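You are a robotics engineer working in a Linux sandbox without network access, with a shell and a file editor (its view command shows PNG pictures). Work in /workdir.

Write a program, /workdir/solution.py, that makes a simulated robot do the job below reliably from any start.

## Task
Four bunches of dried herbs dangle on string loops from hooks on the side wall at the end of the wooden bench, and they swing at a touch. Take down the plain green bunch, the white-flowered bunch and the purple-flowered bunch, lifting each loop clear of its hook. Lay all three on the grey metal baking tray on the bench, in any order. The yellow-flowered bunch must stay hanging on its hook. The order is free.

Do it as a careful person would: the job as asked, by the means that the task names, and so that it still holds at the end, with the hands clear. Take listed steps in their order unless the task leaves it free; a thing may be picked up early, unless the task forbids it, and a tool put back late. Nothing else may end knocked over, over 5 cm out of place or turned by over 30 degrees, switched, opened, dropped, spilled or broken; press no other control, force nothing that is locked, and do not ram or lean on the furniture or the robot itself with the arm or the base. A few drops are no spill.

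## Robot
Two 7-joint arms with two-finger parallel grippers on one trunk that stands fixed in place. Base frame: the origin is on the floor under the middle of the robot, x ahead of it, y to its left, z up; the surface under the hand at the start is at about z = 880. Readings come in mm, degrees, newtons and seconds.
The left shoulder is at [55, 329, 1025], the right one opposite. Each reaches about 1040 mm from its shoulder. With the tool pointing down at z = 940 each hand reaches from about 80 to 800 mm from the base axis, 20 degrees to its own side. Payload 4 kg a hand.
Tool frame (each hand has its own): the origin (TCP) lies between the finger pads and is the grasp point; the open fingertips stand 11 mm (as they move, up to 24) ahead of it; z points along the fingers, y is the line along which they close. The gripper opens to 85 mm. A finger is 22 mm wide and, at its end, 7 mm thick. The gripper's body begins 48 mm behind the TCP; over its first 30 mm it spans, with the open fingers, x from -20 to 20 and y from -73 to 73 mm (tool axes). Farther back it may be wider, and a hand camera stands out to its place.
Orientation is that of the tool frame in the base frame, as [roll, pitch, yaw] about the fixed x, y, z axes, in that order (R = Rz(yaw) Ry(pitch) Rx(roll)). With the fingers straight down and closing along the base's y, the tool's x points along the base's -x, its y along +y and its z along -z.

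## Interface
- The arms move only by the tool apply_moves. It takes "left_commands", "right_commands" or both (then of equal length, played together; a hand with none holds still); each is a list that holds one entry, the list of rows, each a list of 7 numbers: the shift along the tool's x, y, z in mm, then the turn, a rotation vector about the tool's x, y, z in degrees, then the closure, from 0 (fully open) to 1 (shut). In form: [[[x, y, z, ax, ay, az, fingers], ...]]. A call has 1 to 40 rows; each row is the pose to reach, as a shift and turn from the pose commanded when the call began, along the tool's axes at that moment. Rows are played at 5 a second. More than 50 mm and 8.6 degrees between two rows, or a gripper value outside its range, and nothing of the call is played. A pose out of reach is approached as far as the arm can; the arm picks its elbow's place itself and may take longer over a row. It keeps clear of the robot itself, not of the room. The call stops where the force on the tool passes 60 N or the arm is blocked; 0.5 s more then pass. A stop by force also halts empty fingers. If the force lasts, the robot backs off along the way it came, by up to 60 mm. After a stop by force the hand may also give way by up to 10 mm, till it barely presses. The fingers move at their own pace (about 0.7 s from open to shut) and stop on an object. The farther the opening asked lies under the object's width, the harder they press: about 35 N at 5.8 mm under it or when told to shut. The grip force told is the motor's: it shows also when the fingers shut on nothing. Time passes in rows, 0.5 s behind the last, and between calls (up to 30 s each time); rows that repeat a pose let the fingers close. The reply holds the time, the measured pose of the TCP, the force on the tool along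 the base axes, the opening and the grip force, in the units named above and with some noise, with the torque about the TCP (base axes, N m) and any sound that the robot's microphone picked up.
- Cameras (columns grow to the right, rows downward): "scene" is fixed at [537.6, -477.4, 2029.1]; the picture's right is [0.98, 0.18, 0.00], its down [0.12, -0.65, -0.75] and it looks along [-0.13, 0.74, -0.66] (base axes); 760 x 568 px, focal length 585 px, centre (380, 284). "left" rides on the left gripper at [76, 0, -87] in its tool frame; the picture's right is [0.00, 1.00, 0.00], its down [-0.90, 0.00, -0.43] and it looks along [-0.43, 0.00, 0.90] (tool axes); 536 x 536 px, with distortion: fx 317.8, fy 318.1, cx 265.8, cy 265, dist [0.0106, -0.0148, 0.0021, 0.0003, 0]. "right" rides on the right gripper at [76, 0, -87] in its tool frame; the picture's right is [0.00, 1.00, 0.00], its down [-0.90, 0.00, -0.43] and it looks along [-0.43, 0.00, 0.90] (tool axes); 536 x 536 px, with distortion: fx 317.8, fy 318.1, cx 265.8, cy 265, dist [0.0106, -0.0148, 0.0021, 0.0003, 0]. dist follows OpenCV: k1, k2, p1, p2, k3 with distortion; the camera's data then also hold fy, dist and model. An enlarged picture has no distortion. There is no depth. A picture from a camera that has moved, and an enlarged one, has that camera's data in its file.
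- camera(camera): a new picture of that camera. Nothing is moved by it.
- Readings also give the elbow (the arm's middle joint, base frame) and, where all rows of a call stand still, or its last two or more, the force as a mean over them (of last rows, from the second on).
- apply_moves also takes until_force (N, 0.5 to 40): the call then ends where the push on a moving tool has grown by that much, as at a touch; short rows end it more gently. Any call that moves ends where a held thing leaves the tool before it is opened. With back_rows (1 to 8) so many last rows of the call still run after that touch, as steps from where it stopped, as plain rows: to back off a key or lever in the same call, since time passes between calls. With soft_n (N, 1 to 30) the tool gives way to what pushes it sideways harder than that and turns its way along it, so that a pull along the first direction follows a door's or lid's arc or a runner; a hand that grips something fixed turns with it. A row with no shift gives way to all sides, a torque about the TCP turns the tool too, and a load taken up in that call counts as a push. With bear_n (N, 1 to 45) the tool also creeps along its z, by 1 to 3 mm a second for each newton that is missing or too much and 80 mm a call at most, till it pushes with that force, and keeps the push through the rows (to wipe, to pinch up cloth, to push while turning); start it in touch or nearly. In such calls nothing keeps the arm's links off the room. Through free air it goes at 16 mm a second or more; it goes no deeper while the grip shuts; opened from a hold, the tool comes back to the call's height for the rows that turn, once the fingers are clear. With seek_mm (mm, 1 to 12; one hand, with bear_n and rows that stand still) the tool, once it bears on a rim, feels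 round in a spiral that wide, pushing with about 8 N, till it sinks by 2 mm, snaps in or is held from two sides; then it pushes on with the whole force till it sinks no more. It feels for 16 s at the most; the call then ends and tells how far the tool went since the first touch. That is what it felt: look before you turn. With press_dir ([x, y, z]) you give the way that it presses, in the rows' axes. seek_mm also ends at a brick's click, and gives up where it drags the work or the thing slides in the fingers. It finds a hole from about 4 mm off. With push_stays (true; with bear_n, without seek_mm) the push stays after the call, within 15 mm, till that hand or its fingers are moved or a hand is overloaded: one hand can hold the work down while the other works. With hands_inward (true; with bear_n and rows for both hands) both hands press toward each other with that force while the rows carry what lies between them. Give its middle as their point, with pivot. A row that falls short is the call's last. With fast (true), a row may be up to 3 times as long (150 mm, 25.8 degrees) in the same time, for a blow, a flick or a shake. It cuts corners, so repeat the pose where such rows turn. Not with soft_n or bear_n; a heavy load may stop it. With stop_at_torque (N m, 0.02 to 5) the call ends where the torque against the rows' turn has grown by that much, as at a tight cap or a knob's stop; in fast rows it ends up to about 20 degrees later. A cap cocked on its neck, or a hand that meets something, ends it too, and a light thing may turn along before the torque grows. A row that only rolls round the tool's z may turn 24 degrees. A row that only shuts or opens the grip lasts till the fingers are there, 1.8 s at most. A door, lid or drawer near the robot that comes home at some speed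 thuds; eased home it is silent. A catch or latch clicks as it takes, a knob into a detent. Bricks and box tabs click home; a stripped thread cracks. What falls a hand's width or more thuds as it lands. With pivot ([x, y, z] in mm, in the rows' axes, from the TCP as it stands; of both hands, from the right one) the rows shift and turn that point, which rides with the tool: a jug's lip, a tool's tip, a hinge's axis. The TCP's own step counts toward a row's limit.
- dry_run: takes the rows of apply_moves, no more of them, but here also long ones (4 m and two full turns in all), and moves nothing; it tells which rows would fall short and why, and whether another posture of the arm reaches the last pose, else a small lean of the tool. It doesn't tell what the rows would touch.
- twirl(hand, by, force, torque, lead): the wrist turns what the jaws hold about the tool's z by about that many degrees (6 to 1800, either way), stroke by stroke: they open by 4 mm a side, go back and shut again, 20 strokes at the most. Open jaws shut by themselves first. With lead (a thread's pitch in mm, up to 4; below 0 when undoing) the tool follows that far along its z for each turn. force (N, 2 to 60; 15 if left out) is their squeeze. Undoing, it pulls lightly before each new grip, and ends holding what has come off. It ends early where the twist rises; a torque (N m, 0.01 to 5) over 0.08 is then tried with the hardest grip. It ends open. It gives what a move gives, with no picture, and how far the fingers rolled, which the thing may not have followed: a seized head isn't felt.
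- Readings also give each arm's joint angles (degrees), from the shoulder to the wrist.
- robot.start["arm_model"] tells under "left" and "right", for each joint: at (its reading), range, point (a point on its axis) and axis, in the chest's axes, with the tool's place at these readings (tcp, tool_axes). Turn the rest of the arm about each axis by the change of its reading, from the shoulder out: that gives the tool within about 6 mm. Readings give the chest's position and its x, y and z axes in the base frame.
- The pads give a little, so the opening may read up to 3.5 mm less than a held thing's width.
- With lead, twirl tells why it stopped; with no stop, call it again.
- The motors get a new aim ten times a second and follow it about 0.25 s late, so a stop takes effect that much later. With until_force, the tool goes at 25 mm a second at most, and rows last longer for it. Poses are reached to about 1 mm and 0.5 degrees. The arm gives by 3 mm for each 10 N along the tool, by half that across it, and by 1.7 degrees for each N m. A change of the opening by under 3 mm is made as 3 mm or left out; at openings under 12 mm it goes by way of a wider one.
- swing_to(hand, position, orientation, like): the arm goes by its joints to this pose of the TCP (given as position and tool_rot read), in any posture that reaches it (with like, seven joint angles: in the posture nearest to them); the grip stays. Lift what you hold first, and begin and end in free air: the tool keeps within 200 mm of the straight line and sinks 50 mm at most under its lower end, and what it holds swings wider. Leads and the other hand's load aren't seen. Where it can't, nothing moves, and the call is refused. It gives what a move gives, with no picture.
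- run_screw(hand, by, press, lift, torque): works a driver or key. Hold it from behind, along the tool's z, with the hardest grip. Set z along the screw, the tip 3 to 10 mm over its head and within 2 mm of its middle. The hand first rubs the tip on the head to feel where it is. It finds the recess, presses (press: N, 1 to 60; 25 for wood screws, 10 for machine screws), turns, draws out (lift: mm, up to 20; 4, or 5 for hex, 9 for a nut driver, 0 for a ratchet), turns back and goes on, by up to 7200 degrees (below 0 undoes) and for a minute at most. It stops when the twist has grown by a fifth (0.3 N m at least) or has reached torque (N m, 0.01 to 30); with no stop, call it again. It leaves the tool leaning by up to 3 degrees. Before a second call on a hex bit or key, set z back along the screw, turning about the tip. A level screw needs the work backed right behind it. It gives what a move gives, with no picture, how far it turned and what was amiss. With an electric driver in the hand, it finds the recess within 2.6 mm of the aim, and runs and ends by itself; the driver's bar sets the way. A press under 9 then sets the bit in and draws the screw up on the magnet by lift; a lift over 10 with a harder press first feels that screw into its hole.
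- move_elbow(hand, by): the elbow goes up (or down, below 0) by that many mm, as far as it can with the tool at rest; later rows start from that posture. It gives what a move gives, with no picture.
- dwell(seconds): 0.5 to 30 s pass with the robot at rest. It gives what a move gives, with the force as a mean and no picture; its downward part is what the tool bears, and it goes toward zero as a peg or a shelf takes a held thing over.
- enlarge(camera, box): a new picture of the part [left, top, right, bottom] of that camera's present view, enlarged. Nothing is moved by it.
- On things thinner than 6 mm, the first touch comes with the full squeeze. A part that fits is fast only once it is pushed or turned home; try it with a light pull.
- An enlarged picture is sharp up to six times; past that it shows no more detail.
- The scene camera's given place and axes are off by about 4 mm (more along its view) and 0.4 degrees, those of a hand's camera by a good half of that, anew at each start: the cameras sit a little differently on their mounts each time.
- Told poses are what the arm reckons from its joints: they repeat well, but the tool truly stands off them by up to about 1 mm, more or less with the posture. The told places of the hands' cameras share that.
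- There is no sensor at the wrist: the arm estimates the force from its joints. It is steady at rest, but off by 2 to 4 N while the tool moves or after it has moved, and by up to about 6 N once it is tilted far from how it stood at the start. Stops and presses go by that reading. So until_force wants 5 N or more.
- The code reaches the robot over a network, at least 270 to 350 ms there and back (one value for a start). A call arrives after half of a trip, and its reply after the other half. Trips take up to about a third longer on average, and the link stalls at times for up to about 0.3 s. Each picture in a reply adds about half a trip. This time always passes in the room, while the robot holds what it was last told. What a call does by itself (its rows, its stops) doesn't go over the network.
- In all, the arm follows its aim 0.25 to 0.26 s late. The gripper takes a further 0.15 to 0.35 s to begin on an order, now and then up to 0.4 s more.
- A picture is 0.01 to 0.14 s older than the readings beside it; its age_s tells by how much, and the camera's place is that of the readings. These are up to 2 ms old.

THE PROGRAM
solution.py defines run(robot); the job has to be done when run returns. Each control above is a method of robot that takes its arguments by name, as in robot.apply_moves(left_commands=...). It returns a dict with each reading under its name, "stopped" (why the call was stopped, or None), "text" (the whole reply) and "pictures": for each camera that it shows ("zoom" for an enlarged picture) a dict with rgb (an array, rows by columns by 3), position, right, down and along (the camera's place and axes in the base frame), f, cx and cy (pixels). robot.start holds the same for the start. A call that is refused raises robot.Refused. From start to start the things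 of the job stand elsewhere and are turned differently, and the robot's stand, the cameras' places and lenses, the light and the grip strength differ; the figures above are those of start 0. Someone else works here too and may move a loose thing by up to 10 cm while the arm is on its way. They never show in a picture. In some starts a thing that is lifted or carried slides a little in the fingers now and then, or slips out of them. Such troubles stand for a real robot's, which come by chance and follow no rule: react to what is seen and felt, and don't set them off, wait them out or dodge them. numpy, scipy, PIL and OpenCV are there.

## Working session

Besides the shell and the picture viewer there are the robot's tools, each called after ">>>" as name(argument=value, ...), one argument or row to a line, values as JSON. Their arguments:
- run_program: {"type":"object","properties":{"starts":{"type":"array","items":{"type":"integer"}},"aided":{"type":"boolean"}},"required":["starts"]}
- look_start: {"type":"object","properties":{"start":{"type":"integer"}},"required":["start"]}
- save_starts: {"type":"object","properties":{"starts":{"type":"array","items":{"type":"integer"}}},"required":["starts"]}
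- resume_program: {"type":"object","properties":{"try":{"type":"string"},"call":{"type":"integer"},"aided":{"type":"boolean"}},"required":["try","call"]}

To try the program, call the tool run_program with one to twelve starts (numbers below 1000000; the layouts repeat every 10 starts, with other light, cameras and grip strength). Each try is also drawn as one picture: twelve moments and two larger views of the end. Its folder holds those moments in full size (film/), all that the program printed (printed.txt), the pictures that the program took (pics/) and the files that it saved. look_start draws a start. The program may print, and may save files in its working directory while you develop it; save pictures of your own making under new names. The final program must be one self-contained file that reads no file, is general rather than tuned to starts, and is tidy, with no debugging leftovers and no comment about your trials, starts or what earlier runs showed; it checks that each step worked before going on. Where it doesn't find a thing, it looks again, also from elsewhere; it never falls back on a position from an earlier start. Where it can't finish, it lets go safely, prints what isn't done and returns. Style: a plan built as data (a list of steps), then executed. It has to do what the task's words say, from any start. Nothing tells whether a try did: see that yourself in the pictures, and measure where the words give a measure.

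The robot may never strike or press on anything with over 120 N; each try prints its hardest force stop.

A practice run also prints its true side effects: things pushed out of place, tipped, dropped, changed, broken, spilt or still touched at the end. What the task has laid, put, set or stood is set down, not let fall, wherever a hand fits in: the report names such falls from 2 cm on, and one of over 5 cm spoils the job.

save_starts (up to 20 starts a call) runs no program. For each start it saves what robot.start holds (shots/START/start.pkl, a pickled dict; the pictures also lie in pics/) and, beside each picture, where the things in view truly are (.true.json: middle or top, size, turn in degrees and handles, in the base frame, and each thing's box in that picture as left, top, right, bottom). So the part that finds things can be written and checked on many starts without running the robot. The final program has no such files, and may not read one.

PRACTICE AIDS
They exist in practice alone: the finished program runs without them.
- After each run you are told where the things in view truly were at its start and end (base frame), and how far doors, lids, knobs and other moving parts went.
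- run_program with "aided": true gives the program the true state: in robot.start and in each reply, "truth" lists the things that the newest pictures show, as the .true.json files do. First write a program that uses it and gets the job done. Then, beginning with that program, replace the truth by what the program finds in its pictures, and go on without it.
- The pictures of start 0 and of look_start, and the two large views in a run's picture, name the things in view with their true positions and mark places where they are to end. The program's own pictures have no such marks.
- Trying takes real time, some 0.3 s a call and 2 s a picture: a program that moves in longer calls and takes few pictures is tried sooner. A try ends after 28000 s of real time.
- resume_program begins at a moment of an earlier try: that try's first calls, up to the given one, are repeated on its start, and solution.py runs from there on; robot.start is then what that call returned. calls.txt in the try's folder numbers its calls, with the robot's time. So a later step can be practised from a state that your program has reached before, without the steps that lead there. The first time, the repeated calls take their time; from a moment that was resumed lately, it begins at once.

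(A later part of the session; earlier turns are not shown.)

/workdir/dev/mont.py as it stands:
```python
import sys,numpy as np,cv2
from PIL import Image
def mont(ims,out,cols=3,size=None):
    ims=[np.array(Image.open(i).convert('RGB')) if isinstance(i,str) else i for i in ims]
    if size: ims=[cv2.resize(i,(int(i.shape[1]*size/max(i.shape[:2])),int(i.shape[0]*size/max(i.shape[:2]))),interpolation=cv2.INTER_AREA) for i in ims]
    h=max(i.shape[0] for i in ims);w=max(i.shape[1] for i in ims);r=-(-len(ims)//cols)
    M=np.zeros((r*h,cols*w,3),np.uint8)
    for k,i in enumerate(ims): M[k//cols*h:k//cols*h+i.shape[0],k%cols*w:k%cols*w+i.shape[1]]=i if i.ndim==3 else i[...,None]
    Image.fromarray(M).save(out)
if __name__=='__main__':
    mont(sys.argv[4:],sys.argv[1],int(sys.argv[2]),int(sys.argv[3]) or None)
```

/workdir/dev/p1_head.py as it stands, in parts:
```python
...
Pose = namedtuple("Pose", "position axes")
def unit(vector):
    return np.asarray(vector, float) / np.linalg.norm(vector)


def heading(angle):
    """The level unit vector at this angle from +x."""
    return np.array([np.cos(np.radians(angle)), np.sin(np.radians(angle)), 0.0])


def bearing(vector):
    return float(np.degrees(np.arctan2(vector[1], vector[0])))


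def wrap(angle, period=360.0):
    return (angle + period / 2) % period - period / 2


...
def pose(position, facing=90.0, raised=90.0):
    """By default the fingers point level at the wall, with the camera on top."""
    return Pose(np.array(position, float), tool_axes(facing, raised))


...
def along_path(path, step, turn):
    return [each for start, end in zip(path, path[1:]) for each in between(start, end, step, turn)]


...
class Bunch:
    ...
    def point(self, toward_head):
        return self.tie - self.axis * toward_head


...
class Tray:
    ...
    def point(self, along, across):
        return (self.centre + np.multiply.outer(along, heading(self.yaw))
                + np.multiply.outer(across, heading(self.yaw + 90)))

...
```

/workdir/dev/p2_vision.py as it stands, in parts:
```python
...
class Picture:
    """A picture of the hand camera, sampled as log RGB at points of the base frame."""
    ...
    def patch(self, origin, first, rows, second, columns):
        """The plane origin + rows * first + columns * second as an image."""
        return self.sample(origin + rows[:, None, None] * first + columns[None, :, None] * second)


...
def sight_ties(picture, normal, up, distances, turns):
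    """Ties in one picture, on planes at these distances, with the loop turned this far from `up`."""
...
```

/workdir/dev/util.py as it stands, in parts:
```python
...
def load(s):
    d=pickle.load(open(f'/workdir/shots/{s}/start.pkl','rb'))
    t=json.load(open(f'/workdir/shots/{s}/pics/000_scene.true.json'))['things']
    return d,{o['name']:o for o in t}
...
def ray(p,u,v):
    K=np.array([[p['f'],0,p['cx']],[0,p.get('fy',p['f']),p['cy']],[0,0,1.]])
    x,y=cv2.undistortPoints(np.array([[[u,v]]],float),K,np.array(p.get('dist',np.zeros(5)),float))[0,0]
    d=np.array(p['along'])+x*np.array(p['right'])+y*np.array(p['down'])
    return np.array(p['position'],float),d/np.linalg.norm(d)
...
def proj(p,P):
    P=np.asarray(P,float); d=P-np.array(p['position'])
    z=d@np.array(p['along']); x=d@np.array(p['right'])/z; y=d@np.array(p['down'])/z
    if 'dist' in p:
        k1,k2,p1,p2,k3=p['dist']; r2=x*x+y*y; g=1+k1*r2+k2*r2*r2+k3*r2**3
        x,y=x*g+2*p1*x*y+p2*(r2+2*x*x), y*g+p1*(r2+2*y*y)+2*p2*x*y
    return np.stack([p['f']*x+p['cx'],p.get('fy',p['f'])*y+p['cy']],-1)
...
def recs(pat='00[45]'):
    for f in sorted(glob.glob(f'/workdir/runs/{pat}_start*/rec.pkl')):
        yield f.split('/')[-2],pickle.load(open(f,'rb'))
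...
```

View /workdir/start0/pics/000_scene.png

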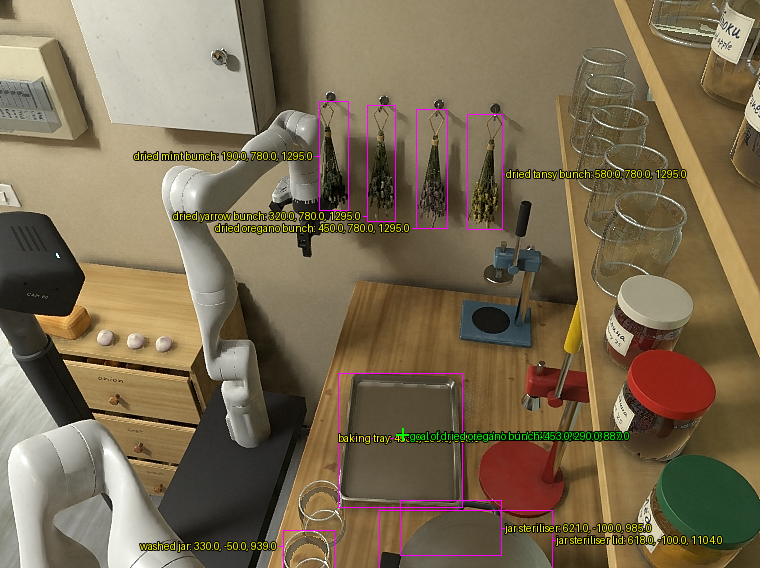

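```bash
cd /workdir/dev && cat o2.txt && python -c "
from util import *
from mont import mont
for n,rec in recs():
    print(n,[r['name'] for r in rec][:40]) if n.endswith('t9') else None
R=dict(recs())
ims=[r['pic']['rgb'] for n in ('005_start8',) for r in R[n] if r['name'] in ('tray','above','near')]
mont(ims,'a.png',4,400)
"
```

```text
004_start2 3 tray Tray(centre=array([304.55, 348.23, 898.  ]), yaw=np.float64(2.235081552957661)) Tray(centre=array([320., 349., 898.]), yaw=2.0) 0.58272874
004_start2 12 tray Tray(centre=array([304.43, 348.41, 898.  ]), yaw=np.float64(2.1910495143637263)) Tray(centre=array([320., 349., 898.]), yaw=2.0) 0.6065126
004_start2 22 tray Tray(centre=array([304.54, 348.22, 898.  ]), yaw=np.float64(2.179389811079566)) Tray(centre=array([320., 349., 898.]), yaw=2.0) 0.5617916
004_start2 32 tray Tray(centre=array([304.65, 347.92, 898.  ]), yaw=np.float64(2.306298788078001)) Tray(centre=array([320., 349., 898.]), yaw=2.0) 0.56318885
004_start4 9 near None Tray(centre=array([296., 510., 898.]), yaw=88.0) 0.77661383
004_start4 28 above None Tray(centre=array([296., 510., 898.]), yaw=88.0) 0.71126735
004_start7 18 above None Tray(centre=array([328., 467., 898.]), yaw=-84.0) 0.76374876
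004_start7 28 above None Tray(centre=array([328., 467., 898.]), yaw=-84.0) 0.7704274
005_start12 23 tray Tray(centre=array([305.62, 351.53, 898.  ]), yaw=np.float64(2.2329987929191497)) Tray(centre=array([320., 349., 898.]), yaw=2.0) 0.39294034
005_start14 7 near None Tray(centre=array([296., 510., 898.]), yaw=88.0) 0.574729
005_start14 20 above None Tray(centre=array([296., 510., 898.]), yaw=88.0) 0.38313544
005_start15 21 near Tray(centre=array([442.72, 361.34, 898.  ]), yaw=np.float64(87.89968875331428)) Tray(centre=array([423., 364., 898.]), yaw=88.0) 0.67599434
005_start17 6 above None Tray(centre=array([328., 467., 898.]), yaw=-84.0) 0.57206434
005_start17 13 above None Tray(centre=array([328., 467., 898.]), yaw=-84.0) 0.69842505
005_start17 20 above None Tray(centre=array([328., 467., 898.]), yaw=-84.0) 0.5631929
005_start6 21 near Tray(centre=array([400.39, 329.24, 898.  ]), yaw=np.float64(89.76473742631255)) Tray(centre=array([382., 330., 898.]), yaw=-90.0) 0.6490794
005_start8 14 near Tray(centre=array([428.54, 366.65, 898.  ]), yaw=np.float64(178.63989210806227)) Tray(centre=array([362., 333., 898.]), yaw=89.0) 0.024392705
005_start8 21 near Tray(centre=array([378.8 , 328.71, 898.  ]), yaw=np.float64(89.04009880945188)) Tray(centre=array([362., 333., 898.]), yaw=89.0) 0.3963773
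tray 64 [4.24 0.68 0.57 0.83 1.  ] [0.59 0.54 0.39 0.74 0.73] [16.29  0.85  0.65  0.92  1.29]
above 40 [3.28 0.73 0.51 0.82 0.57] [1.18 0.66 0.45 0.72 0.42] [6.61 0.84 0.58 0.92 0.74]
near 45 [12.32  0.76  0.39  0.84  0.56] [0.99 0.62 0.29 0.76 0.41] [340.53   0.87   0.51   0.95   0.73]
005_start9 ['s1', 's2', 'tray', 'pre', 'grip', 'out', 'lost_scene', 'tray', 'pre', 'grip', 'out', 'above', 'near', 'open', 'tray', 'pre', 'grip', 'out', 'above', 'near', 'open', 'tray']
```

View /workdir/dev/a.png

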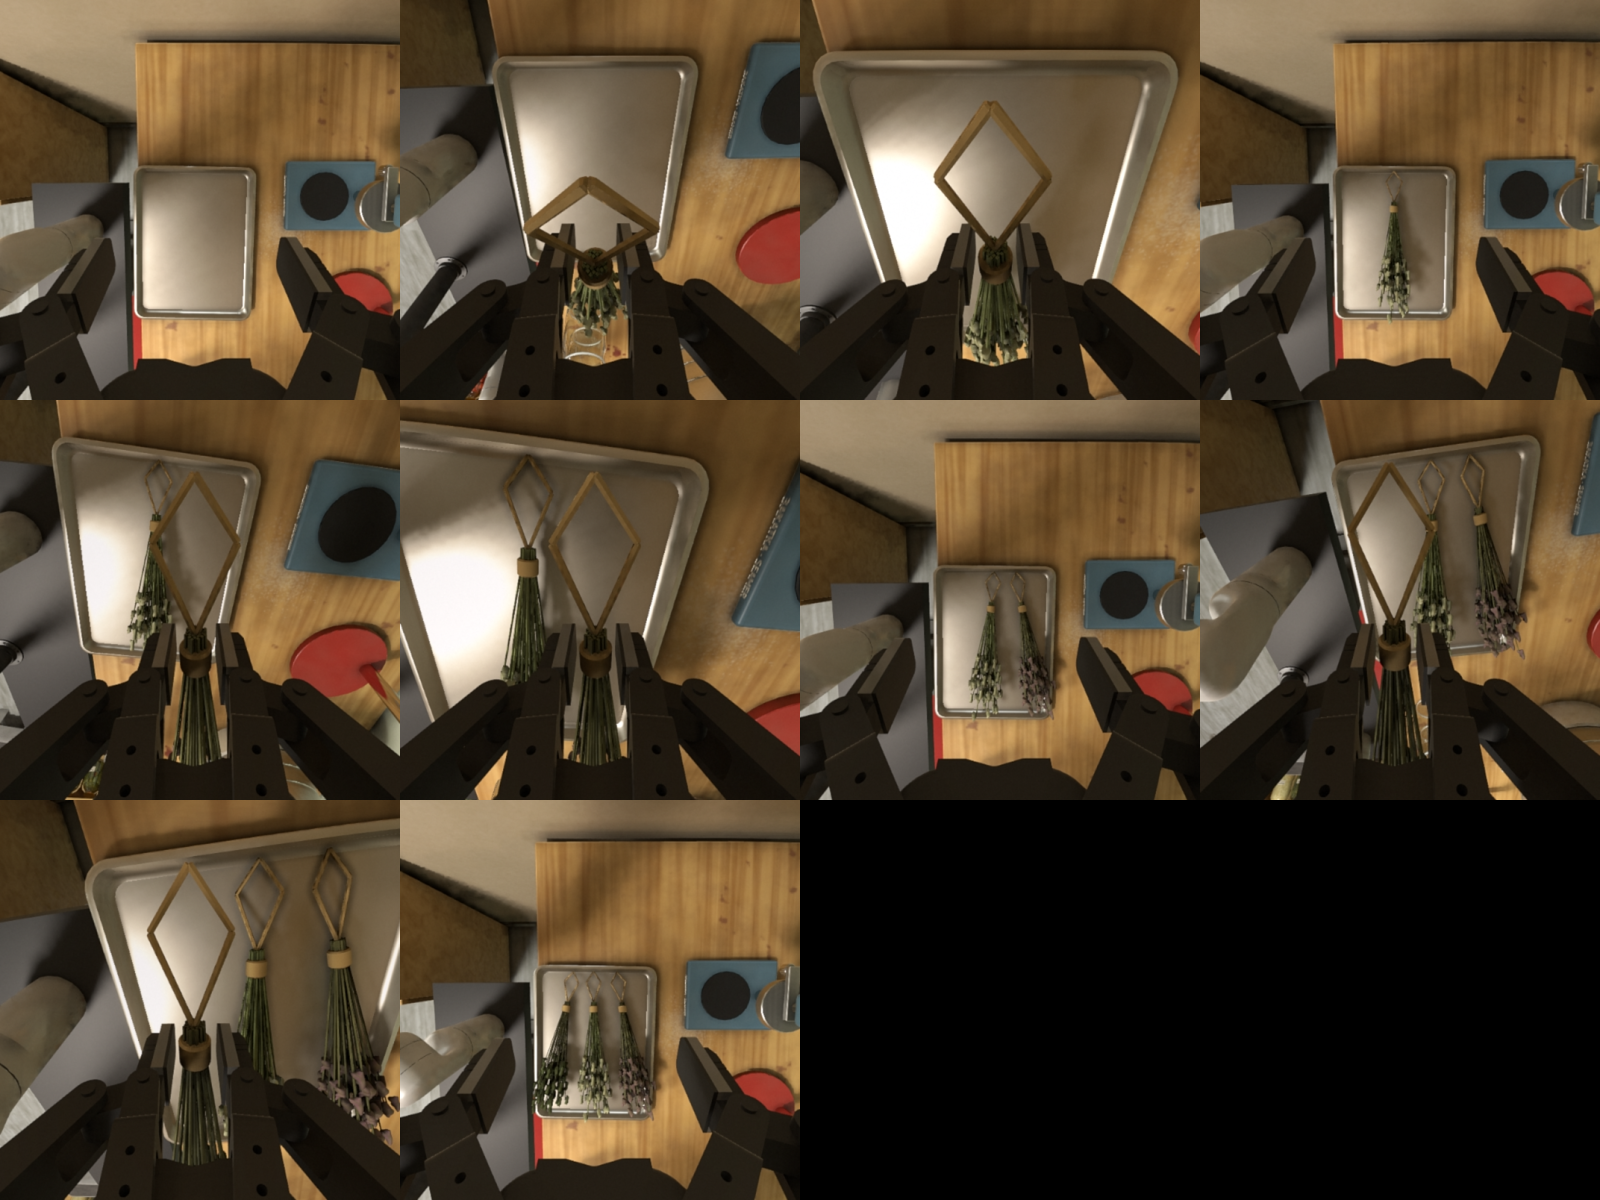

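```bash
cd /workdir/dev && cat > t_ov.py <<'E'
from util import *
from mont import mont
exec(open('p1_head.py').read()+open('p2_vision.py').read()+open('p3_tray.py').read())
R=dict(recs())
ims=[]
for n,i in (('005_start8',14),('005_start8',21),('004_start2',3),('005_start12',23),('005_start14',20),('005_start6',21)):
    r=R[n][i]; t=r['truth']['tray']; tt=Tray(np.r_[t['centre'][:2],898.],t['yaw'])
    im=r['pic']['rgb'].copy(); print(n,i,r['pic'].get('age_s'),r['pose'][0],r['pic']['position'], r['pose'][0]+r['pose'][1]@[76,0,-87])
    P=tt.point(np.array([-170,170,170,-170.]),np.array([-130,-130,130,130.]))
    for a,b in zip(P,np.roll(P,1,0)):
        for uv in proj(r['pic'],np.linspace(a,b,25)): cv2.circle(im,tuple(int(x) for x in uv),1,(0,255,255),-1)
    ims.append(im)
mont(ims,'a.png',3)
E
python t_ov.py
```

```text
005_start8 14 0.032 [ 419.7  407.4 1000.1] [ 410.5  487.7 1083.2] [ 411.86952208  488.9089382  1081.58605163]
005_start8 21 0.043 [ 306.   409.4 1000.1] [ 316.2  489.5 1083.6] [ 317.80743449  490.14115196 1081.87072136]
004_start2 3 0.037 [ 319.1  489.4 1289.9] [ 317.6  529.5 1398.4] [ 318.87544466  531.06060356 1397.64666438]
005_start12 23 0.017 [ 319.9  489.2 1290. ] [ 318.2  529.4 1398.4] [ 319.60339022  530.67203257 1397.81921228]
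005_start14 20 0.038 [ 355.9  488.9 1149.2] [ 347.3  560.2 1240.4] [ 349.67161606  561.55095497 1238.7993637 ]
005_start6 21 0.1 [325.4 405.3 999.5] [ 334.2  485.5 1083.1] [ 335.32573764  486.29333766 1081.27138244]
```

View /workdir/dev/a.png

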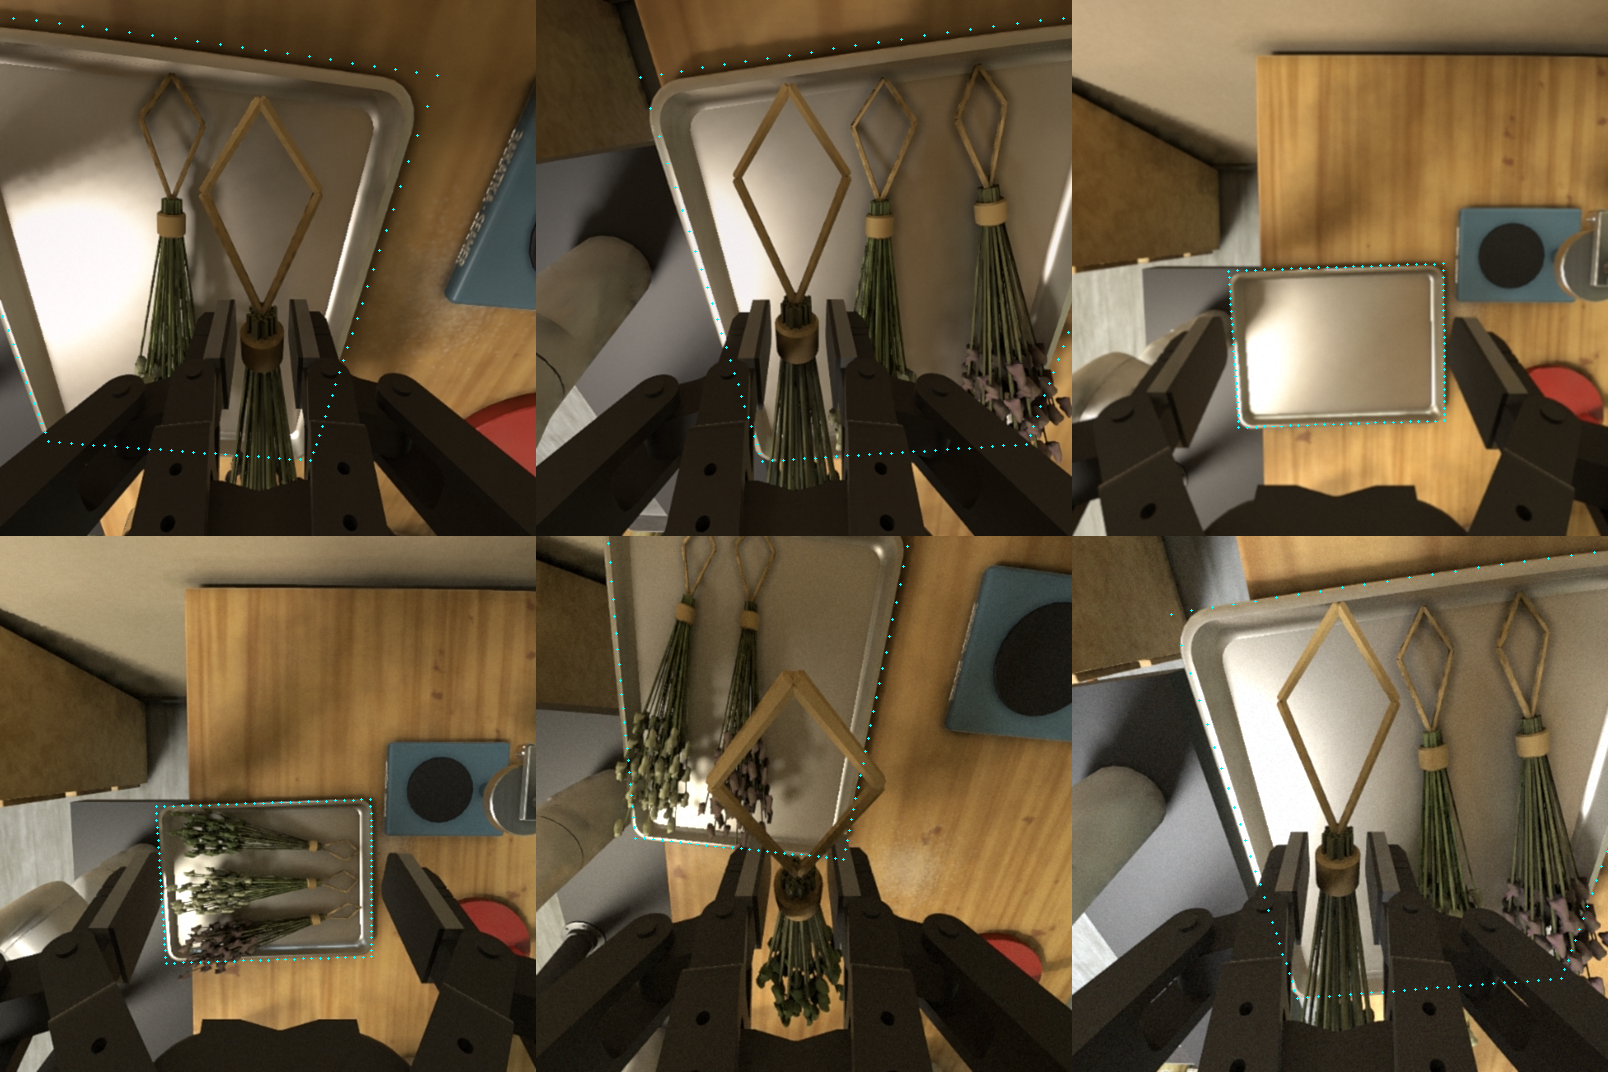

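```bash
cd /workdir/dev && cat > t_lie.py <<'E'
from util import *
import time
exec(open('p1_head.py').read()+open('p2_vision.py').read()+open('p3_tray.py').read())
np.set_printoptions(suppress=True,precision=2,linewidth=220)
warnings.simplefilter('ignore')
E=[];F=[];tt=[]
for n,rec in recs():
    for i,r in enumerate(rec):
        if r['name']!='tray': continue
        p=Picture(r['pic']); t0=time.time()
        ss=sight_ties(p,-Z,Y,(p.origin[2]-900,),np.arange(0,360,12)); tt.append(time.time()-t0)
        ties=[s.origin+s.ray*(900-s.origin[2])/s.ray[2] for s in ss]; used=set()
        for k in ('mint','yarrow','oregano'):
            o=r['truth'][k]; h=np.array(o['handles'][0])
            if h[2]>950: continue
            d=[np.linalg.norm(t-h) for t in ties]
            if not d or min(d)>12: print('miss',n,i,k,h,np.round(d)); continue
            j=np.argmin(d); used.add(j)
            E.append([*(ties[j]-h),ss[j].score,wrap(bearing(ss[j].axis)-bearing(h-o['centre'])),ss[j].distance/np.linalg.norm(h-p.origin)])
        for j,s in enumerate(ss):
            if j not in used: F.append(s.score); print('false',n,i,ties[j],round(s.score,2),round(s.distance/np.linalg.norm(ties[j]-p.origin),2)) if s.score>0.66 else None
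print(len(E),np.mean(E,0),np.std(E,0),np.min(E,0),np.max(E,0),sep='\n'); print(len(F),np.sort(F)[-10:],np.mean(tt)); print(np.sort(np.array(E)[:,3])[:10])
E
python t_lie.py; cut -c1-200 ../runs/005_start9/log.txt | head -24; nproc
```

```text
false 004_start0 3 [217.81 245.81 900.  ] 0.72 0.8
false 004_start0 3 [582.22 465.37 900.  ] 0.68 0.7
false 004_start0 3 [233.33 365.04 900.  ] 0.66 0.7
false 004_start0 12 [262.13 799.02 900.  ] 0.72 1.41
false 004_start0 12 [217.86 242.15 900.  ] 0.71 0.8
false 004_start0 12 [581.61 466.44 900.  ] 0.69 0.7
false 004_start0 12 [316.55 440.5  900.  ] 0.67 1.42
false 004_start0 22 [261.36 800.17 900.  ] 0.73 1.41
false 004_start0 22 [ 65.47 695.84 900.  ] 0.7 1.42
false 004_start0 22 [581.53 466.69 900.  ] 0.67 0.71
false 004_start0 22 [233.41 365.76 900.  ] 0.66 0.7
false 004_start0 32 [261.27 800.15 900.  ] 0.74 1.41
false 004_start0 32 [316.01 440.17 900.  ] 0.69 1.42
false 004_start0 32 [581.49 467.15 900.  ] 0.67 0.7
false 004_start0 32 [233.59 365.2  900.  ] 0.67 0.7
false 004_start2 3 [212.53 800.69 900.  ] 0.72 1.41
false 004_start2 12 [212.8  800.47 900.  ] 0.74 1.41
false 004_start2 12 [441.17 357.78 900.  ] 0.67 0.71
false 004_start2 22 [213.06 800.4  900.  ] 0.74 1.41
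false 004_start2 32 [212.65 800.35 900.  ] 0.73 1.41
false 004_start3 3 [261.54 704.58 900.  ] 0.74 1.41
false 004_start3 3 [234.   309.42 900.  ] 0.68 0.7
false 004_start3 3 [236.37 212.84 900.  ] 0.67 0.86
false 004_start3 12 [234.84 307.42 900.  ] 0.67 0.7
false 004_start3 12 [236.34 211.21 900.  ] 0.67 0.86
false 004_start3 12 [162.76 547.11 900.  ] 0.67 1.41
false 004_start3 22 [260.33 704.89 900.  ] 0.71 1.41
false 004_start3 22 [ 88.32 587.27 900.  ] 0.68 1.31
false 004_start3 22 [234.39 307.57 900.  ] 0.67 0.7
false 004_start3 22 [236.57 210.77 900.  ] 0.66 0.87
false 004_start3 32 [262.38 704.48 900.  ] 0.74 1.41
false 004_start3 32 [765.15 675.51 900.  ] 0.7 1.41
false 004_start3 32 [ 73.64 594.23 900.  ] 0.67 1.42
false 004_start3 32 [235.98 213.12 900.  ] 0.67 0.87
false 004_start3 32 [234.75 307.72 900.  ] 0.67 0.7
false 004_start4 3 [183.48 685.08 900.  ] 0.73 0.92
false 004_start4 3 [ 49.91 578.09 900.  ] 0.71 1.42
false 004_start4 3 [211.89 702.34 900.  ] 0.7 1.41
false 004_start4 12 [212.22 702.09 900.  ] 0.69 1.41
false 004_start4 12 [357.86 703.91 900.  ] 0.68 1.41
false 004_start4 22 [184.07 688.05 900.  ] 0.71 0.7
false 004_start4 22 [-28.52 621.23 900.  ] 0.69 1.42
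false 004_start4 32 [211.97 703.13 900.  ] 0.69 1.41
false 004_start5 3 [310.53 751.69 900.  ] 0.73 1.41
false 004_start5 3 [ 50.94 475.33 900.  ] 0.72 1.34
false 004_start5 3 [170.05 618.38 900.  ] 0.69 1.42
false 004_start5 12 [ 53.39 473.6  900.  ] 0.73 1.36
false 004_start5 12 [205.24 600.45 900.  ] 0.71 1.42
false 004_start5 12 [316.12 535.74 900.  ] 0.66 1.42
false 004_start5 12 [544.9  199.15 900.  ] 0.66 1.16
false 004_start5 22 [ 51.42 472.4  900.  ] 0.74 1.41
false 004_start5 22 [311.04 751.01 900.  ] 0.72 1.41
false 004_start5 22 [315.81 535.16 900.  ] 0.69 1.42
false 004_start5 22 [194.11 606.45 900.  ] 0.68 1.42
false 004_start5 32 [ 50.87 472.64 900.  ] 0.74 1.3
false 004_start5 32 [311.29 751.17 900.  ] 0.73 1.41
false 004_start5 32 [301.84 585.45 900.  ] 0.68 0.94
false 004_start5 32 [426.19 394.26 900.  ] 0.66 1.33
false 004_start7 3 [213.   702.11 900.  ] 0.74 1.41
false 004_start7 3 [234.65 288.07 900.  ] 0.7 1.42
false 004_start7 3 [-45.32 631.6  900.  ] 0.68 1.34
false 004_start7 3 [113.7  544.99 900.  ] 0.67 1.42
false 004_start7 12 [212.7  702.97 900.  ] 0.72 1.41
false 004_start7 12 [235.15 287.88 900.  ] 0.68 1.41
false 004_start7 12 [265.07 516.3  900.  ] 0.66 0.91
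false 004_start7 22 [213.73 702.37 900.  ] 0.74 1.41
false 004_start7 22 [237.29 288.01 900.  ] 0.72 1.42
false 004_start7 22 [-26.98 622.97 900.  ] 0.66 1.34
false 004_start7 32 [213.29 701.05 900.  ] 0.74 1.41
false 004_start7 32 [237.66 288.09 900.  ] 0.73 1.42
false 004_start7 32 [195.83 534.24 900.  ] 0.71 1.2
false 004_start7 32 [325.84 703.49 900.  ] 0.69 1.13
false 005_start1 2 [261.66 697.56 900.  ] 0.74 1.41
false 005_start1 2 [513.36 191.37 900.  ] 0.7 1.41
false 005_start1 2 [217.54 179.96 900.  ] 0.7 0.95
false 005_start1 9 [260.41 697.69 900.  ] 0.73 1.41
false 005_start1 9 [512.79 191.53 900.  ] 0.7 1.41
false 005_start1 9 [217.17 185.57 900.  ] 0.7 0.98
false 005_start1 16 [261.67 696.64 900.  ] 0.73 1.41
false 005_start1 16 [217.4  181.84 900.  ] 0.7 0.96
false 005_start1 16 [ 74.98 589.95 900.  ] 0.67 1.05
false 005_start1 23 [262.17 697.28 900.  ] 0.72 1.41
false 005_start1 23 [217.98 184.51 900.  ] 0.7 0.99
false 005_start12 2 [213.78 805.43 900.  ] 0.71 1.41
false 005_start12 9 [212.95 805.73 900.  ] 0.72 1.41
false 005_start12 9 [431.55 372.48 900.  ] 0.67 0.7
false 005_start12 16 [214.79 804.08 900.  ] 0.72 1.41
false 005_start12 23 [214.65 805.33 900.  ] 0.7 1.41
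false 005_start14 2 [406.26 704.22 900.  ] 0.71 1.41
false 005_start14 2 [182.2  686.94 900.  ] 0.7 0.89
false 005_start14 9 [208.62 703.74 900.  ] 0.69 1.41
false 005_start14 9 [111.34 544.35 900.  ] 0.66 1.42
false 005_start14 16 [179.61 686.11 900.  ] 0.7 0.92
false 005_start14 16 [208.58 703.49 900.  ] 0.69 1.41
false 005_start14 23 [209.67 703.13 900.  ] 0.69 1.41
false 005_start14 23 [ 55.81 574.76 900.  ] 0.67 1.38
false 005_start15 2 [ 51.26 471.23 900.  ] 0.73 1.28
false 005_start15 2 [233.57 473.05 900.  ] 0.68 1.27
false 005_start15 2 [314.52 534.96 900.  ] 0.67 1.42
false 005_start15 9 [310.48 751.16 900.  ] 0.71 1.41
false 005_start15 9 [314.23 533.39 900.  ] 0.69 1.42
false 005_start15 9 [234.55 473.46 900.  ] 0.68 1.23
false 005_start15 16 [233.54 473.6  900.  ] 0.69 1.19
false 005_start15 23 [310.79 750.53 900.  ] 0.73 1.41
false 005_start15 23 [ 52.81 471.35 900.  ] 0.73 1.41
false 005_start15 23 [152.04 626.92 900.  ] 0.66 1.42
false 005_start17 2 [210.74 706.62 900.  ] 0.74 1.41
false 005_start17 2 [392.57 708.35 900.  ] 0.7 1.29
false 005_start17 2 [234.2  293.64 900.  ] 0.7 1.42
false 005_start17 9 [210.28 706.77 900.  ] 0.74 1.41
false 005_start17 9 [233.99 293.37 900.  ] 0.7 1.41
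false 005_start17 9 [190.23 626.58 900.  ] 0.69 1.1
false 005_start17 9 [710.69 675.26 900.  ] 0.69 1.19
false 005_start17 16 [210.6  706.83 900.  ] 0.76 1.41
false 005_start17 16 [235.15 293.35 900.  ] 0.7 1.42
false 005_start17 16 [190.33 625.66 900.  ] 0.69 1.11
false 005_start17 16 [346.15 708.88 900.  ] 0.67 1.11
false 005_start17 23 [210.42 707.42 900.  ] 0.74 1.41
false 005_start17 23 [233.3  293.94 900.  ] 0.7 1.42
false 005_start17 23 [190.13 625.48 900.  ] 0.7 1.11
false 005_start17 23 [ 57.64 577.54 900.  ] 0.69 1.32
false 005_start18 2 [258.55 753.84 900.  ] 0.72 1.41
false 005_start18 2 [151.11 601.11 900.  ] 0.72 1.41
false 005_start18 9 [259.48 754.01 900.  ] 0.72 1.41
false 005_start18 9 [159.92 596.27 900.  ] 0.68 1.42
false 005_start18 16 [259.21 753.92 900.  ] 0.74 1.41
false 005_start18 16 [247.8  501.14 900.  ] 0.69 1.42
false 005_start18 16 [153.04 599.98 900.  ] 0.67 1.41
false 005_start18 23 [259.46 754.03 900.  ] 0.73 1.41
false 005_start18 23 [150.73 601.79 900.  ] 0.73 1.41
false 005_start18 23 [250.28 585.8  900.  ] 0.66 0.89
false 005_start19 2 [262.64 797.32 900.  ] 0.72 1.41
false 005_start19 9 [263.54 797.23 900.  ] 0.73 1.41
false 005_start19 16 [262.37 797.33 900.  ] 0.72 1.41
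false 005_start19 23 [263.22 797.28 900.  ] 0.72 1.41
false 005_start6 9 [309.65 801.38 900.  ] 0.74 1.41
false 005_start6 9 [229.64 518.52 900.  ] 0.7 1.42
false 005_start6 16 [309.63 801.71 900.  ] 0.73 1.41
false 005_start6 23 [309.78 801.32 900.  ] 0.74 1.41
false 005_start6 23 [228.83 521.77 900.  ] 0.69 1.42
false 005_start8 2 [257.35 748.77 900.  ] 0.73 1.41
false 005_start8 2 [113.11 616.29 900.  ] 0.67 1.42
false 005_start8 9 [257.04 747.59 900.  ] 0.71 1.41
false 005_start8 16 [256.44 747.21 900.  ] 0.73 1.41
false 005_start8 16 [113.96 615.37 900.  ] 0.68 1.42
false 005_start8 23 [257.39 747.99 900.  ] 0.74 1.41
false 005_start9 2 [260.44 802.12 900.  ] 0.71 1.41
false 005_start9 2 [182.04 520.22 900.  ] 0.7 1.42
false 005_start9 7 [ 51.35 703.2  900.  ] 0.74 1.41
false 005_start9 7 [260.27 800.26 900.  ] 0.73 1.41
false 005_start9 7 [623.99 802.64 900.  ] 0.71 1.42
false 005_start9 7 [259.96 480.57 900.  ] 0.68 1.42
false 005_start9 7 [516.41 466.14 900.  ] 0.66 0.71
false 005_start9 14 [633.28 803.88 900.  ] 0.74 1.4
false 005_start9 14 [260.57 801.5  900.  ] 0.72 1.41
false 005_start9 21 [259.85 480.32 900.  ] 0.68 1.42
false 005_start9 21 [515.5  468.47 900.  ] 0.67 0.71
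false 005_start9 21 [431.55 802.84 900.  ] 0.67 1.18
93
[ 1.07  2.2  -0.54  0.81  1.06  0.91]
[2.31 3.28 1.64 0.06 1.95 0.09]
[-4.19 -3.64 -7.    0.67 -3.77  0.7 ]
[ 5.96 10.35  2.    0.93  8.31  1.09]
436 [0.74 0.74 0.74 0.74 0.74 0.74 0.74 0.74 0.74 0.76] 2.390394162386656
[0.67 0.69 0.69 0.71 0.72 0.73 0.73 0.73 0.73 0.73]
home 4.2 [370.6, 360.1, 1219.9] F [-0.1, 0.7, -0.4] w 85.1 0.0 q [-63, 9, -81, 73, 20, 108, -102] [79, 391, 1441] 
survey 7.5 [420.0, 350.0, 1340.3] F [-0.7, 0.8, 1.6] w 85.1 0.0 q [-102, -42, -98, 80, 49, 91, -88] [106, 50, 1336] 
survey2 9.5 [319.7, 351.2, 1339.9] F [0.6, 0.3, 1.5] w 85.1 0.0 q [-80, -36, -90, 94, 54, 97, -93] [7, 85, 1363] 
view 13.1 [370.0, 489.1, 1289.4] F [-0.3, 1.0, 1.0] w 85.1 0.0 q [-137, -14, -98, 58, 2, 108, -52] [131, 247, 1431] 
PLAN (35.0, ('yarrow', 'oregano', 'mint'), (0, -1, 1), [-4, -4, -4])
GRIP AT 19.0
front 18.1 [329.8, 519.8, 1349.9] F [-0.2, 0.7, 0.9] w 85.1 0.0 q [-81, -22, -78, 107, 70, 82, -101] [24, 172, 1413] 
pre 20.0 [319.6, 674.9, 1364.4] F [-0.2, -0.5, 1.1] w 85.1 0.1 q [-79, -10, -59, 109, 86, 68, -104] [37, 253, 1438] 
      pre yarrow [320.0, 780.0, 1295.0] tilt 0 inhand [  2.6   1.  105.1] droop -0.0 side 0.0 tray [365.0, 303.0, 889.0] -92.0
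in 22.8 [321.0, 774.0, 1363.6] F [0.1, 0.9, 1.9] w 85.1 0.0 q [-82, 0, -53, 105, 98, 62, -107] [51, 323, 1446] 
grip 25.4 [320.9, 773.5, 1363.6] F [0.6, 0.9, 2.0] w 24.8 21.4 q [-82, 0, -53, 105, 98, 62, -107] [51, 323, 1446] 
      grip yarrow [321.0, 780.0, 1296.0] tilt 1 inhand [3.4 0.1 6.5] droop 0.0 side -0.0 tray [365.0, 303.0, 889.0] -92.0
lift 27.7 [320.3, 773.4, 1392.5] F [-0.7, -0.5, 1.6] w 24.8 21.8 q [-82, -2, -51, 101, 94, 60, -101] [49, 311, 1445] 
out 30.6 [319.6, 724.6, 1393.9] F [0.1, 0.8, 1.0] w 24.8 21.2 q [-84, -7, -56, 103, 88, 62, -100] [45, 272, 1441] 
      out yarrow [320.0, 731.0, 1326.0] tilt 1 inhand [ 3.1 -0.6  6.4] droop -0.0 side -1.0 tray [365.0, 303.0, 889.0] -92.0
carry 33.5 [359.6, 609.2, 1370.0] F [-0.5, -0.2, 2.1] w 18.2 0.0 q [-82, -5, -77, 90, 69, 84, -87] [44, 286, 1443] stopped in row 6 (left hand): the held thing left the tool; the commanded pose is now
   TEXT ['heard: thud', 'stopped in row 6 (left hand): the held thing left the tool; the commanded pose is now the measured one']
away 36.9 [369.5, 490.0, 1290.2] F [0.0, 0.6, -0.4] w 18.2 0.1 q [-61, 12, -69, 58, 34, 116, -83] [90, 404, 1438] 
open 39.1 [369.5, 490.2, 1290.2] F [0.2, 0.6, -0.5] w 85.1 0.1 q [-61, 12, -69, 58, 34, 116, -83] [91, 404, 1438] 
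      tray yarrow [497.0, 720.0, 1034.0] tilt 0 inhand [153.4 127.5 251.4] droop 70.0 side -0.0 tray [365.0, 303.0, 889.0] -92.0
PLAN (35.0, ('oregano', 'mint'), (-1, 1), [-4, -4])
GRIP AT 23.0
front 42.8 [330.4, 519.6, 1349.8] F [0.1, 1.2, 2.6] w 85.1 0.0 q [-79, -15, -84, 106, 74, 90, -104] [28, 218, 1429] 
pre 45.1 [449.9, 674.3, 1363.9] F [0.4, 0.0, 2.7] w 85.1 0.1 q [-138, -25, -106, 90, 70, 57, -98] [186, 198, 1404] 
2
```

```bash
cd /workdir/dev && cat > t_feat.py <<'E'
from util import *
import time
exec(open('p1_head.py').read()+open('p2_vision.py').read()+open('p3_tray.py').read())
warnings.simplefilter('ignore')
D=[]
for n,rec in recs():
    for i,r in enumerate(rec):
        if r['name'] not in ('tray','s1','s2'): continue
        p=Picture(r['pic'])
        ss=sight_ties(p,-Z,Y,(p.origin[2]-900,),np.arange(0,360,12)) if r['name']=='tray' else sight_ties(p,Y,Z,(300,375,470,590),(0,))
        H=[np.array(r['truth'][k]['handles'][0]) for k in ('mint','yarrow','oregano','tansy')]
        for s in ss:
            d=[np.linalg.norm(np.cross(h-s.origin,s.ray)) for h in H]
            tie=s.origin+s.ray*s.distance; side=unit(np.cross(s.ray,s.axis))
            D.append((n,i,r['name'],min(d)<12,s.score,p.patch(tie,s.axis,np.arange(-230.,91),side,np.arange(-60.,61)).astype(np.float16)))
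pickle.dump(D,open('/tmp/feat.pkl','wb'))
E
python t_feat.py; python -c "
from util import *
from mont import mont
R=dict(recs('005'))['005_start9']
for r in R[5:9]: print(r['name'],r['truth']['yarrow'])
D=pickle.load(open('/tmp/feat.pkl','rb'))
T=sorted([d for d in D if d[3]],key=lambda d:d[4])[:26]; F=[d for d in D if not d[3]][::18][:26]
mont([np.clip(np.nan_to_num(np.exp(d[5].astype(float))-8),0,255).astype(np.uint8)[::-1] for d in T+F],'a.png',13)
"
```

```text
out {'name': 'dried yarrow bunch', 'centre': [320.0, 731.0, 1326.0], 'size': [84.0, 84.0, 309.0], 'yaw': 0.0, 'tilt': 1, 'foot_top_z': [1171.0, 1480.0], 'handles': [[319.0, 731.0, 1397.0]]}
lost_scene {'name': 'dried yarrow bunch', 'centre': [497.0, 720.0, 1034.0], 'size': [84.0, 84.0, 309.0], 'yaw': 88.0, 'tilt': 0, 'foot_top_z': [880.0, 1189.0], 'handles': [[497.0, 720.0, 1106.0]]}
tray {'name': 'dried yarrow bunch', 'centre': [497.0, 720.0, 1034.0], 'size': [84.0, 84.0, 309.0], 'yaw': 88.0, 'tilt': 0, 'foot_top_z': [880.0, 1189.0], 'handles': [[497.0, 720.0, 1106.0]]}
pre {'name': 'dried yarrow bunch', 'centre': [497.0, 720.0, 1034.0], 'size': [84.0, 84.0, 309.0], 'yaw': 88.0, 'tilt': 0, 'foot_top_z': [880.0, 1189.0], 'handles': [[497.0, 720.0, 1106.0]]}
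```

View /workdir/dev/a.png

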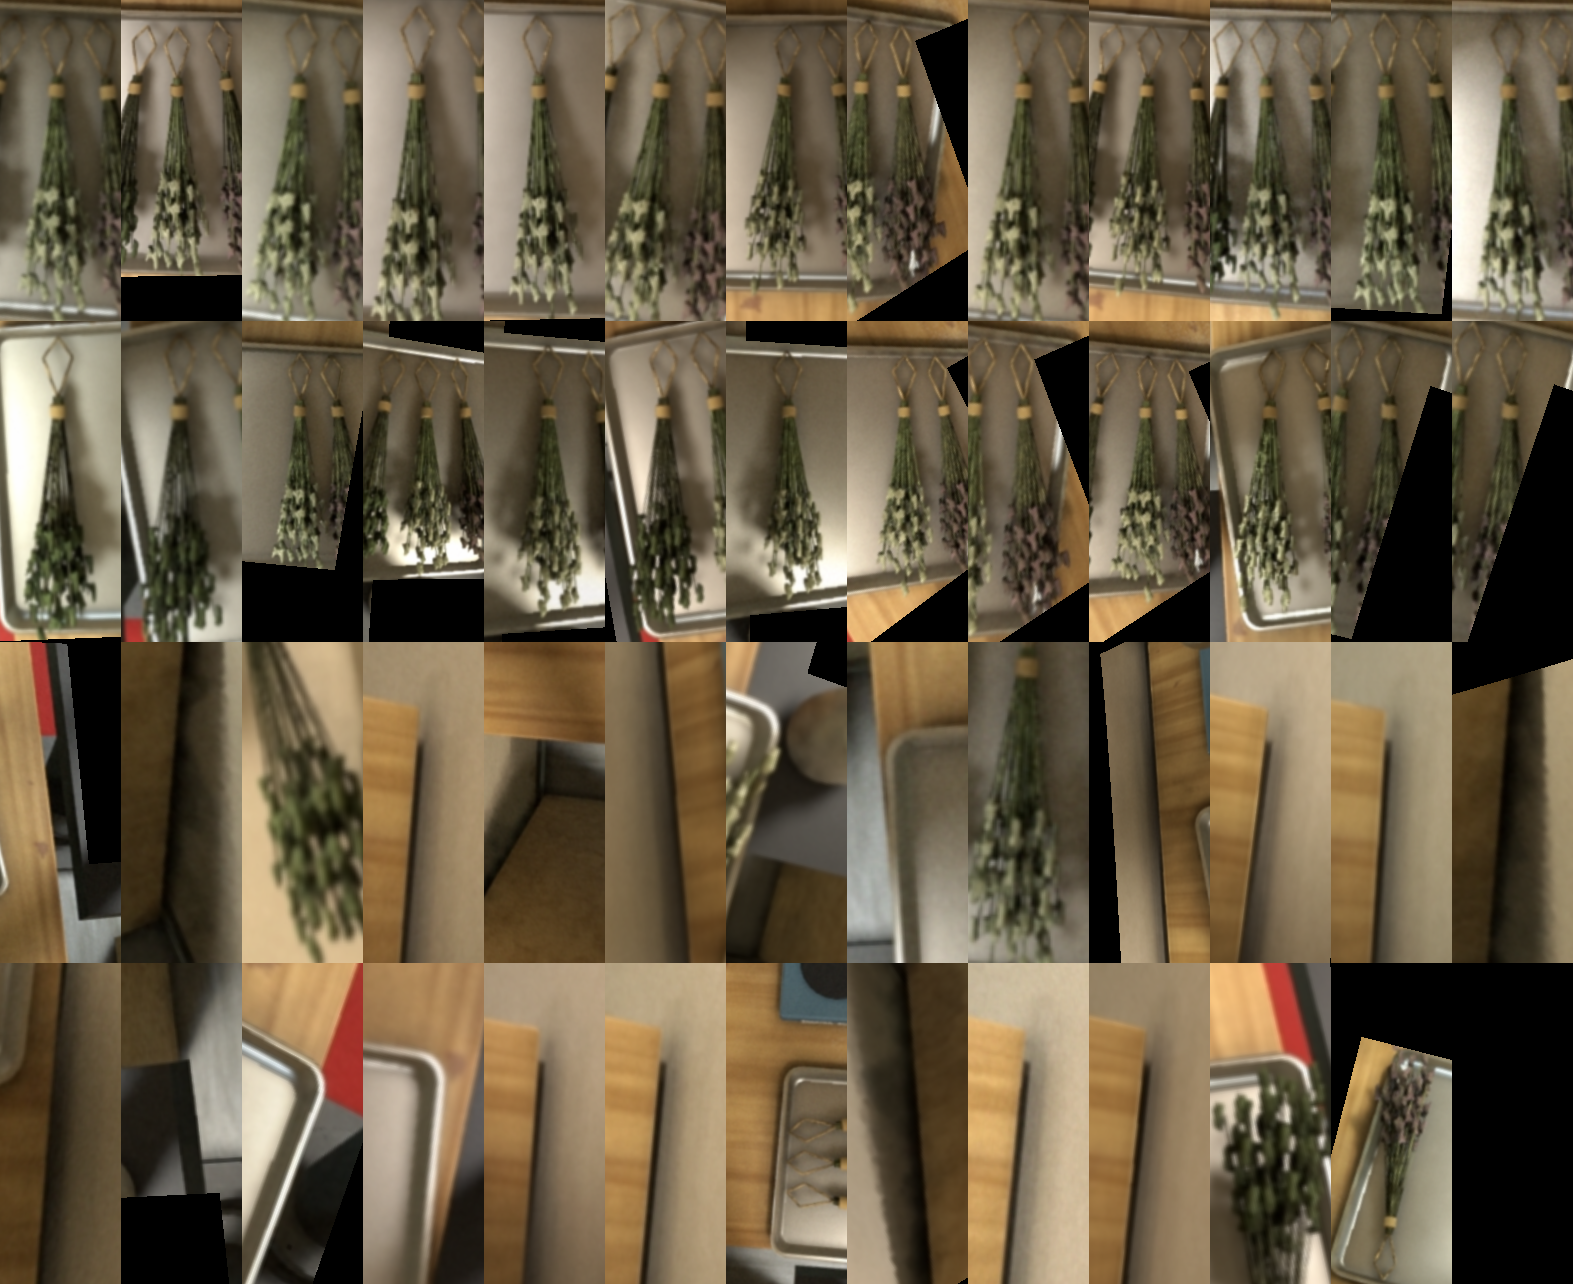

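```bash
cd /workdir/dev && python -c "
from util import *
import warnings; warnings.simplefilter('ignore')
np.set_printoptions(suppress=True,precision=2,linewidth=220)
D=pickle.load(open('/tmp/feat.pkl','rb'))
def f(d):
    p=d[5].astype(float); m=lambda a,b,w: np.nanmean(p[230+a:231+b,60-w:61+w],(0,1))
    t,e,s=m(-3,3,3),m(10,14,2),m(-60,-14,4)
    return [t[0]-e[0],t[0]-s[0],(t[0]-t[1])-(s[0]-s[1]),(t[0]-t[1])-(e[0]-e[1]),t[0]-t[2],t[0]-t[1],s[1]-s[0],s[1]-s[2],d[4]]
A=np.array([f(d) for d in D]); y=np.array([d[3] for d in D]); h=np.array([d[2]!='tray' for d in D])
for nm,k in (('lying',y&~h),('hang',y&h),('false',~y)):
    print(nm,k.sum()); print(np.nanpercentile(A[k],[0,2,50,95,100],axis=0))
ok=(A[:,0]>0.3)&(A[:,1]>0.35)&(A[:,2]>0.12)&(A[:,4]>0.5)
print((ok&y).sum(),y.sum(),(ok&~y).sum()); print(A[ok&~y],[D[i][:3] for i in np.nonzero(ok&~y)[0]])
"
```

```text
lying 93
[[ 0.23  0.42  0.1   0.03  0.62  0.16 -0.12  0.32  0.67]
 [ 0.42  0.47  0.13  0.03  0.63  0.17 -0.11  0.35  0.69]
 [ 0.68  0.88  0.18  0.1   0.71  0.22 -0.04  0.49  0.82]
 [ 0.93  1.08  0.25  0.17  0.88  0.27  0.03  0.66  0.91]
 [ 1.18  1.31  0.27  0.18  0.95  0.28  0.06  0.75  0.93]]
hang 128
[[ 0.43  0.66  0.13  0.07  0.58  0.16 -0.11  0.33  0.85]
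 [ 0.46  0.68  0.14  0.09  0.59  0.16 -0.09  0.35  0.85]
 [ 0.77  0.91  0.16  0.13  0.69  0.21 -0.04  0.49  0.92]
 [ 0.97  1.09  0.24  0.21  0.79  0.24  0.05  0.61  0.95]
 [ 1.03  1.14  0.25  0.23  0.87  0.26  0.08  0.67  0.95]]
false 445
[[-0.23 -0.13 -0.1  -0.16  0.   -0.06 -0.21  0.18  0.55]
 [-0.14 -0.06 -0.04 -0.14  0.11  0.01 -0.19  0.21  0.55]
 [ 0.02  0.5   0.05 -0.01  0.5   0.15 -0.12  0.3   0.63]
 [ 0.38  1.6   0.19  0.03  0.83  0.29  0.01  0.51  0.73]
 [ 0.94  1.88  0.28  0.15  0.94  0.34  0.05  0.66  0.76]]
218 221 0
[] []
```

```bash
cd /workdir && cat dev/p1_head.py > solution.py && cat >> solution.py <<'E'
def run(robot):
    st=robot.start
    def cur(): return Pose(np.array(st['left_position']),Rotation.from_euler('xyz',st['left_tool_rot'],degrees=True).as_matrix())
    def rows(ps):
        c=cur(); return [[[*map(float,c.axes.T@(p.position-c.position)),*map(float,Rotation.from_matrix(c.axes.T@p.axes).as_rotvec(degrees=True)),0.0] for p in ps]]
    st=robot.apply_moves(left_commands=rows(along_path([cur(),pose((370,400,1230),90,10)],35,7)))
    print(st['left_joint angles'])
    for sg in (1,-1):
        r=robot.dry_run(left_commands=rows([pose(np.array([370,420,1160])+70*heading(f),f,0) for f in 90+sg*np.arange(0,300,20)]))
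        print({k:v for k,v in r.items() if k!='pictures'})
    r=robot.dry_run(left_commands=rows([pose((370,420,1160),90,0)])); print(r)
    st=robot.apply_moves(left_commands=rows(along_path([cur(),pose((370,400,1000),90,0)],35,7)))
    st=robot.apply_moves(left_commands=rows(along_path([cur(),pose((370,400,890),90,0)],5,7)),until_force=6)
    print(st['stopped'],st['left_position'])
    st=robot.apply_moves(left_commands=rows(along_path([cur(),pose((370,400,1000),90,0)],35,7)))
E
```

```text
(no output)
```

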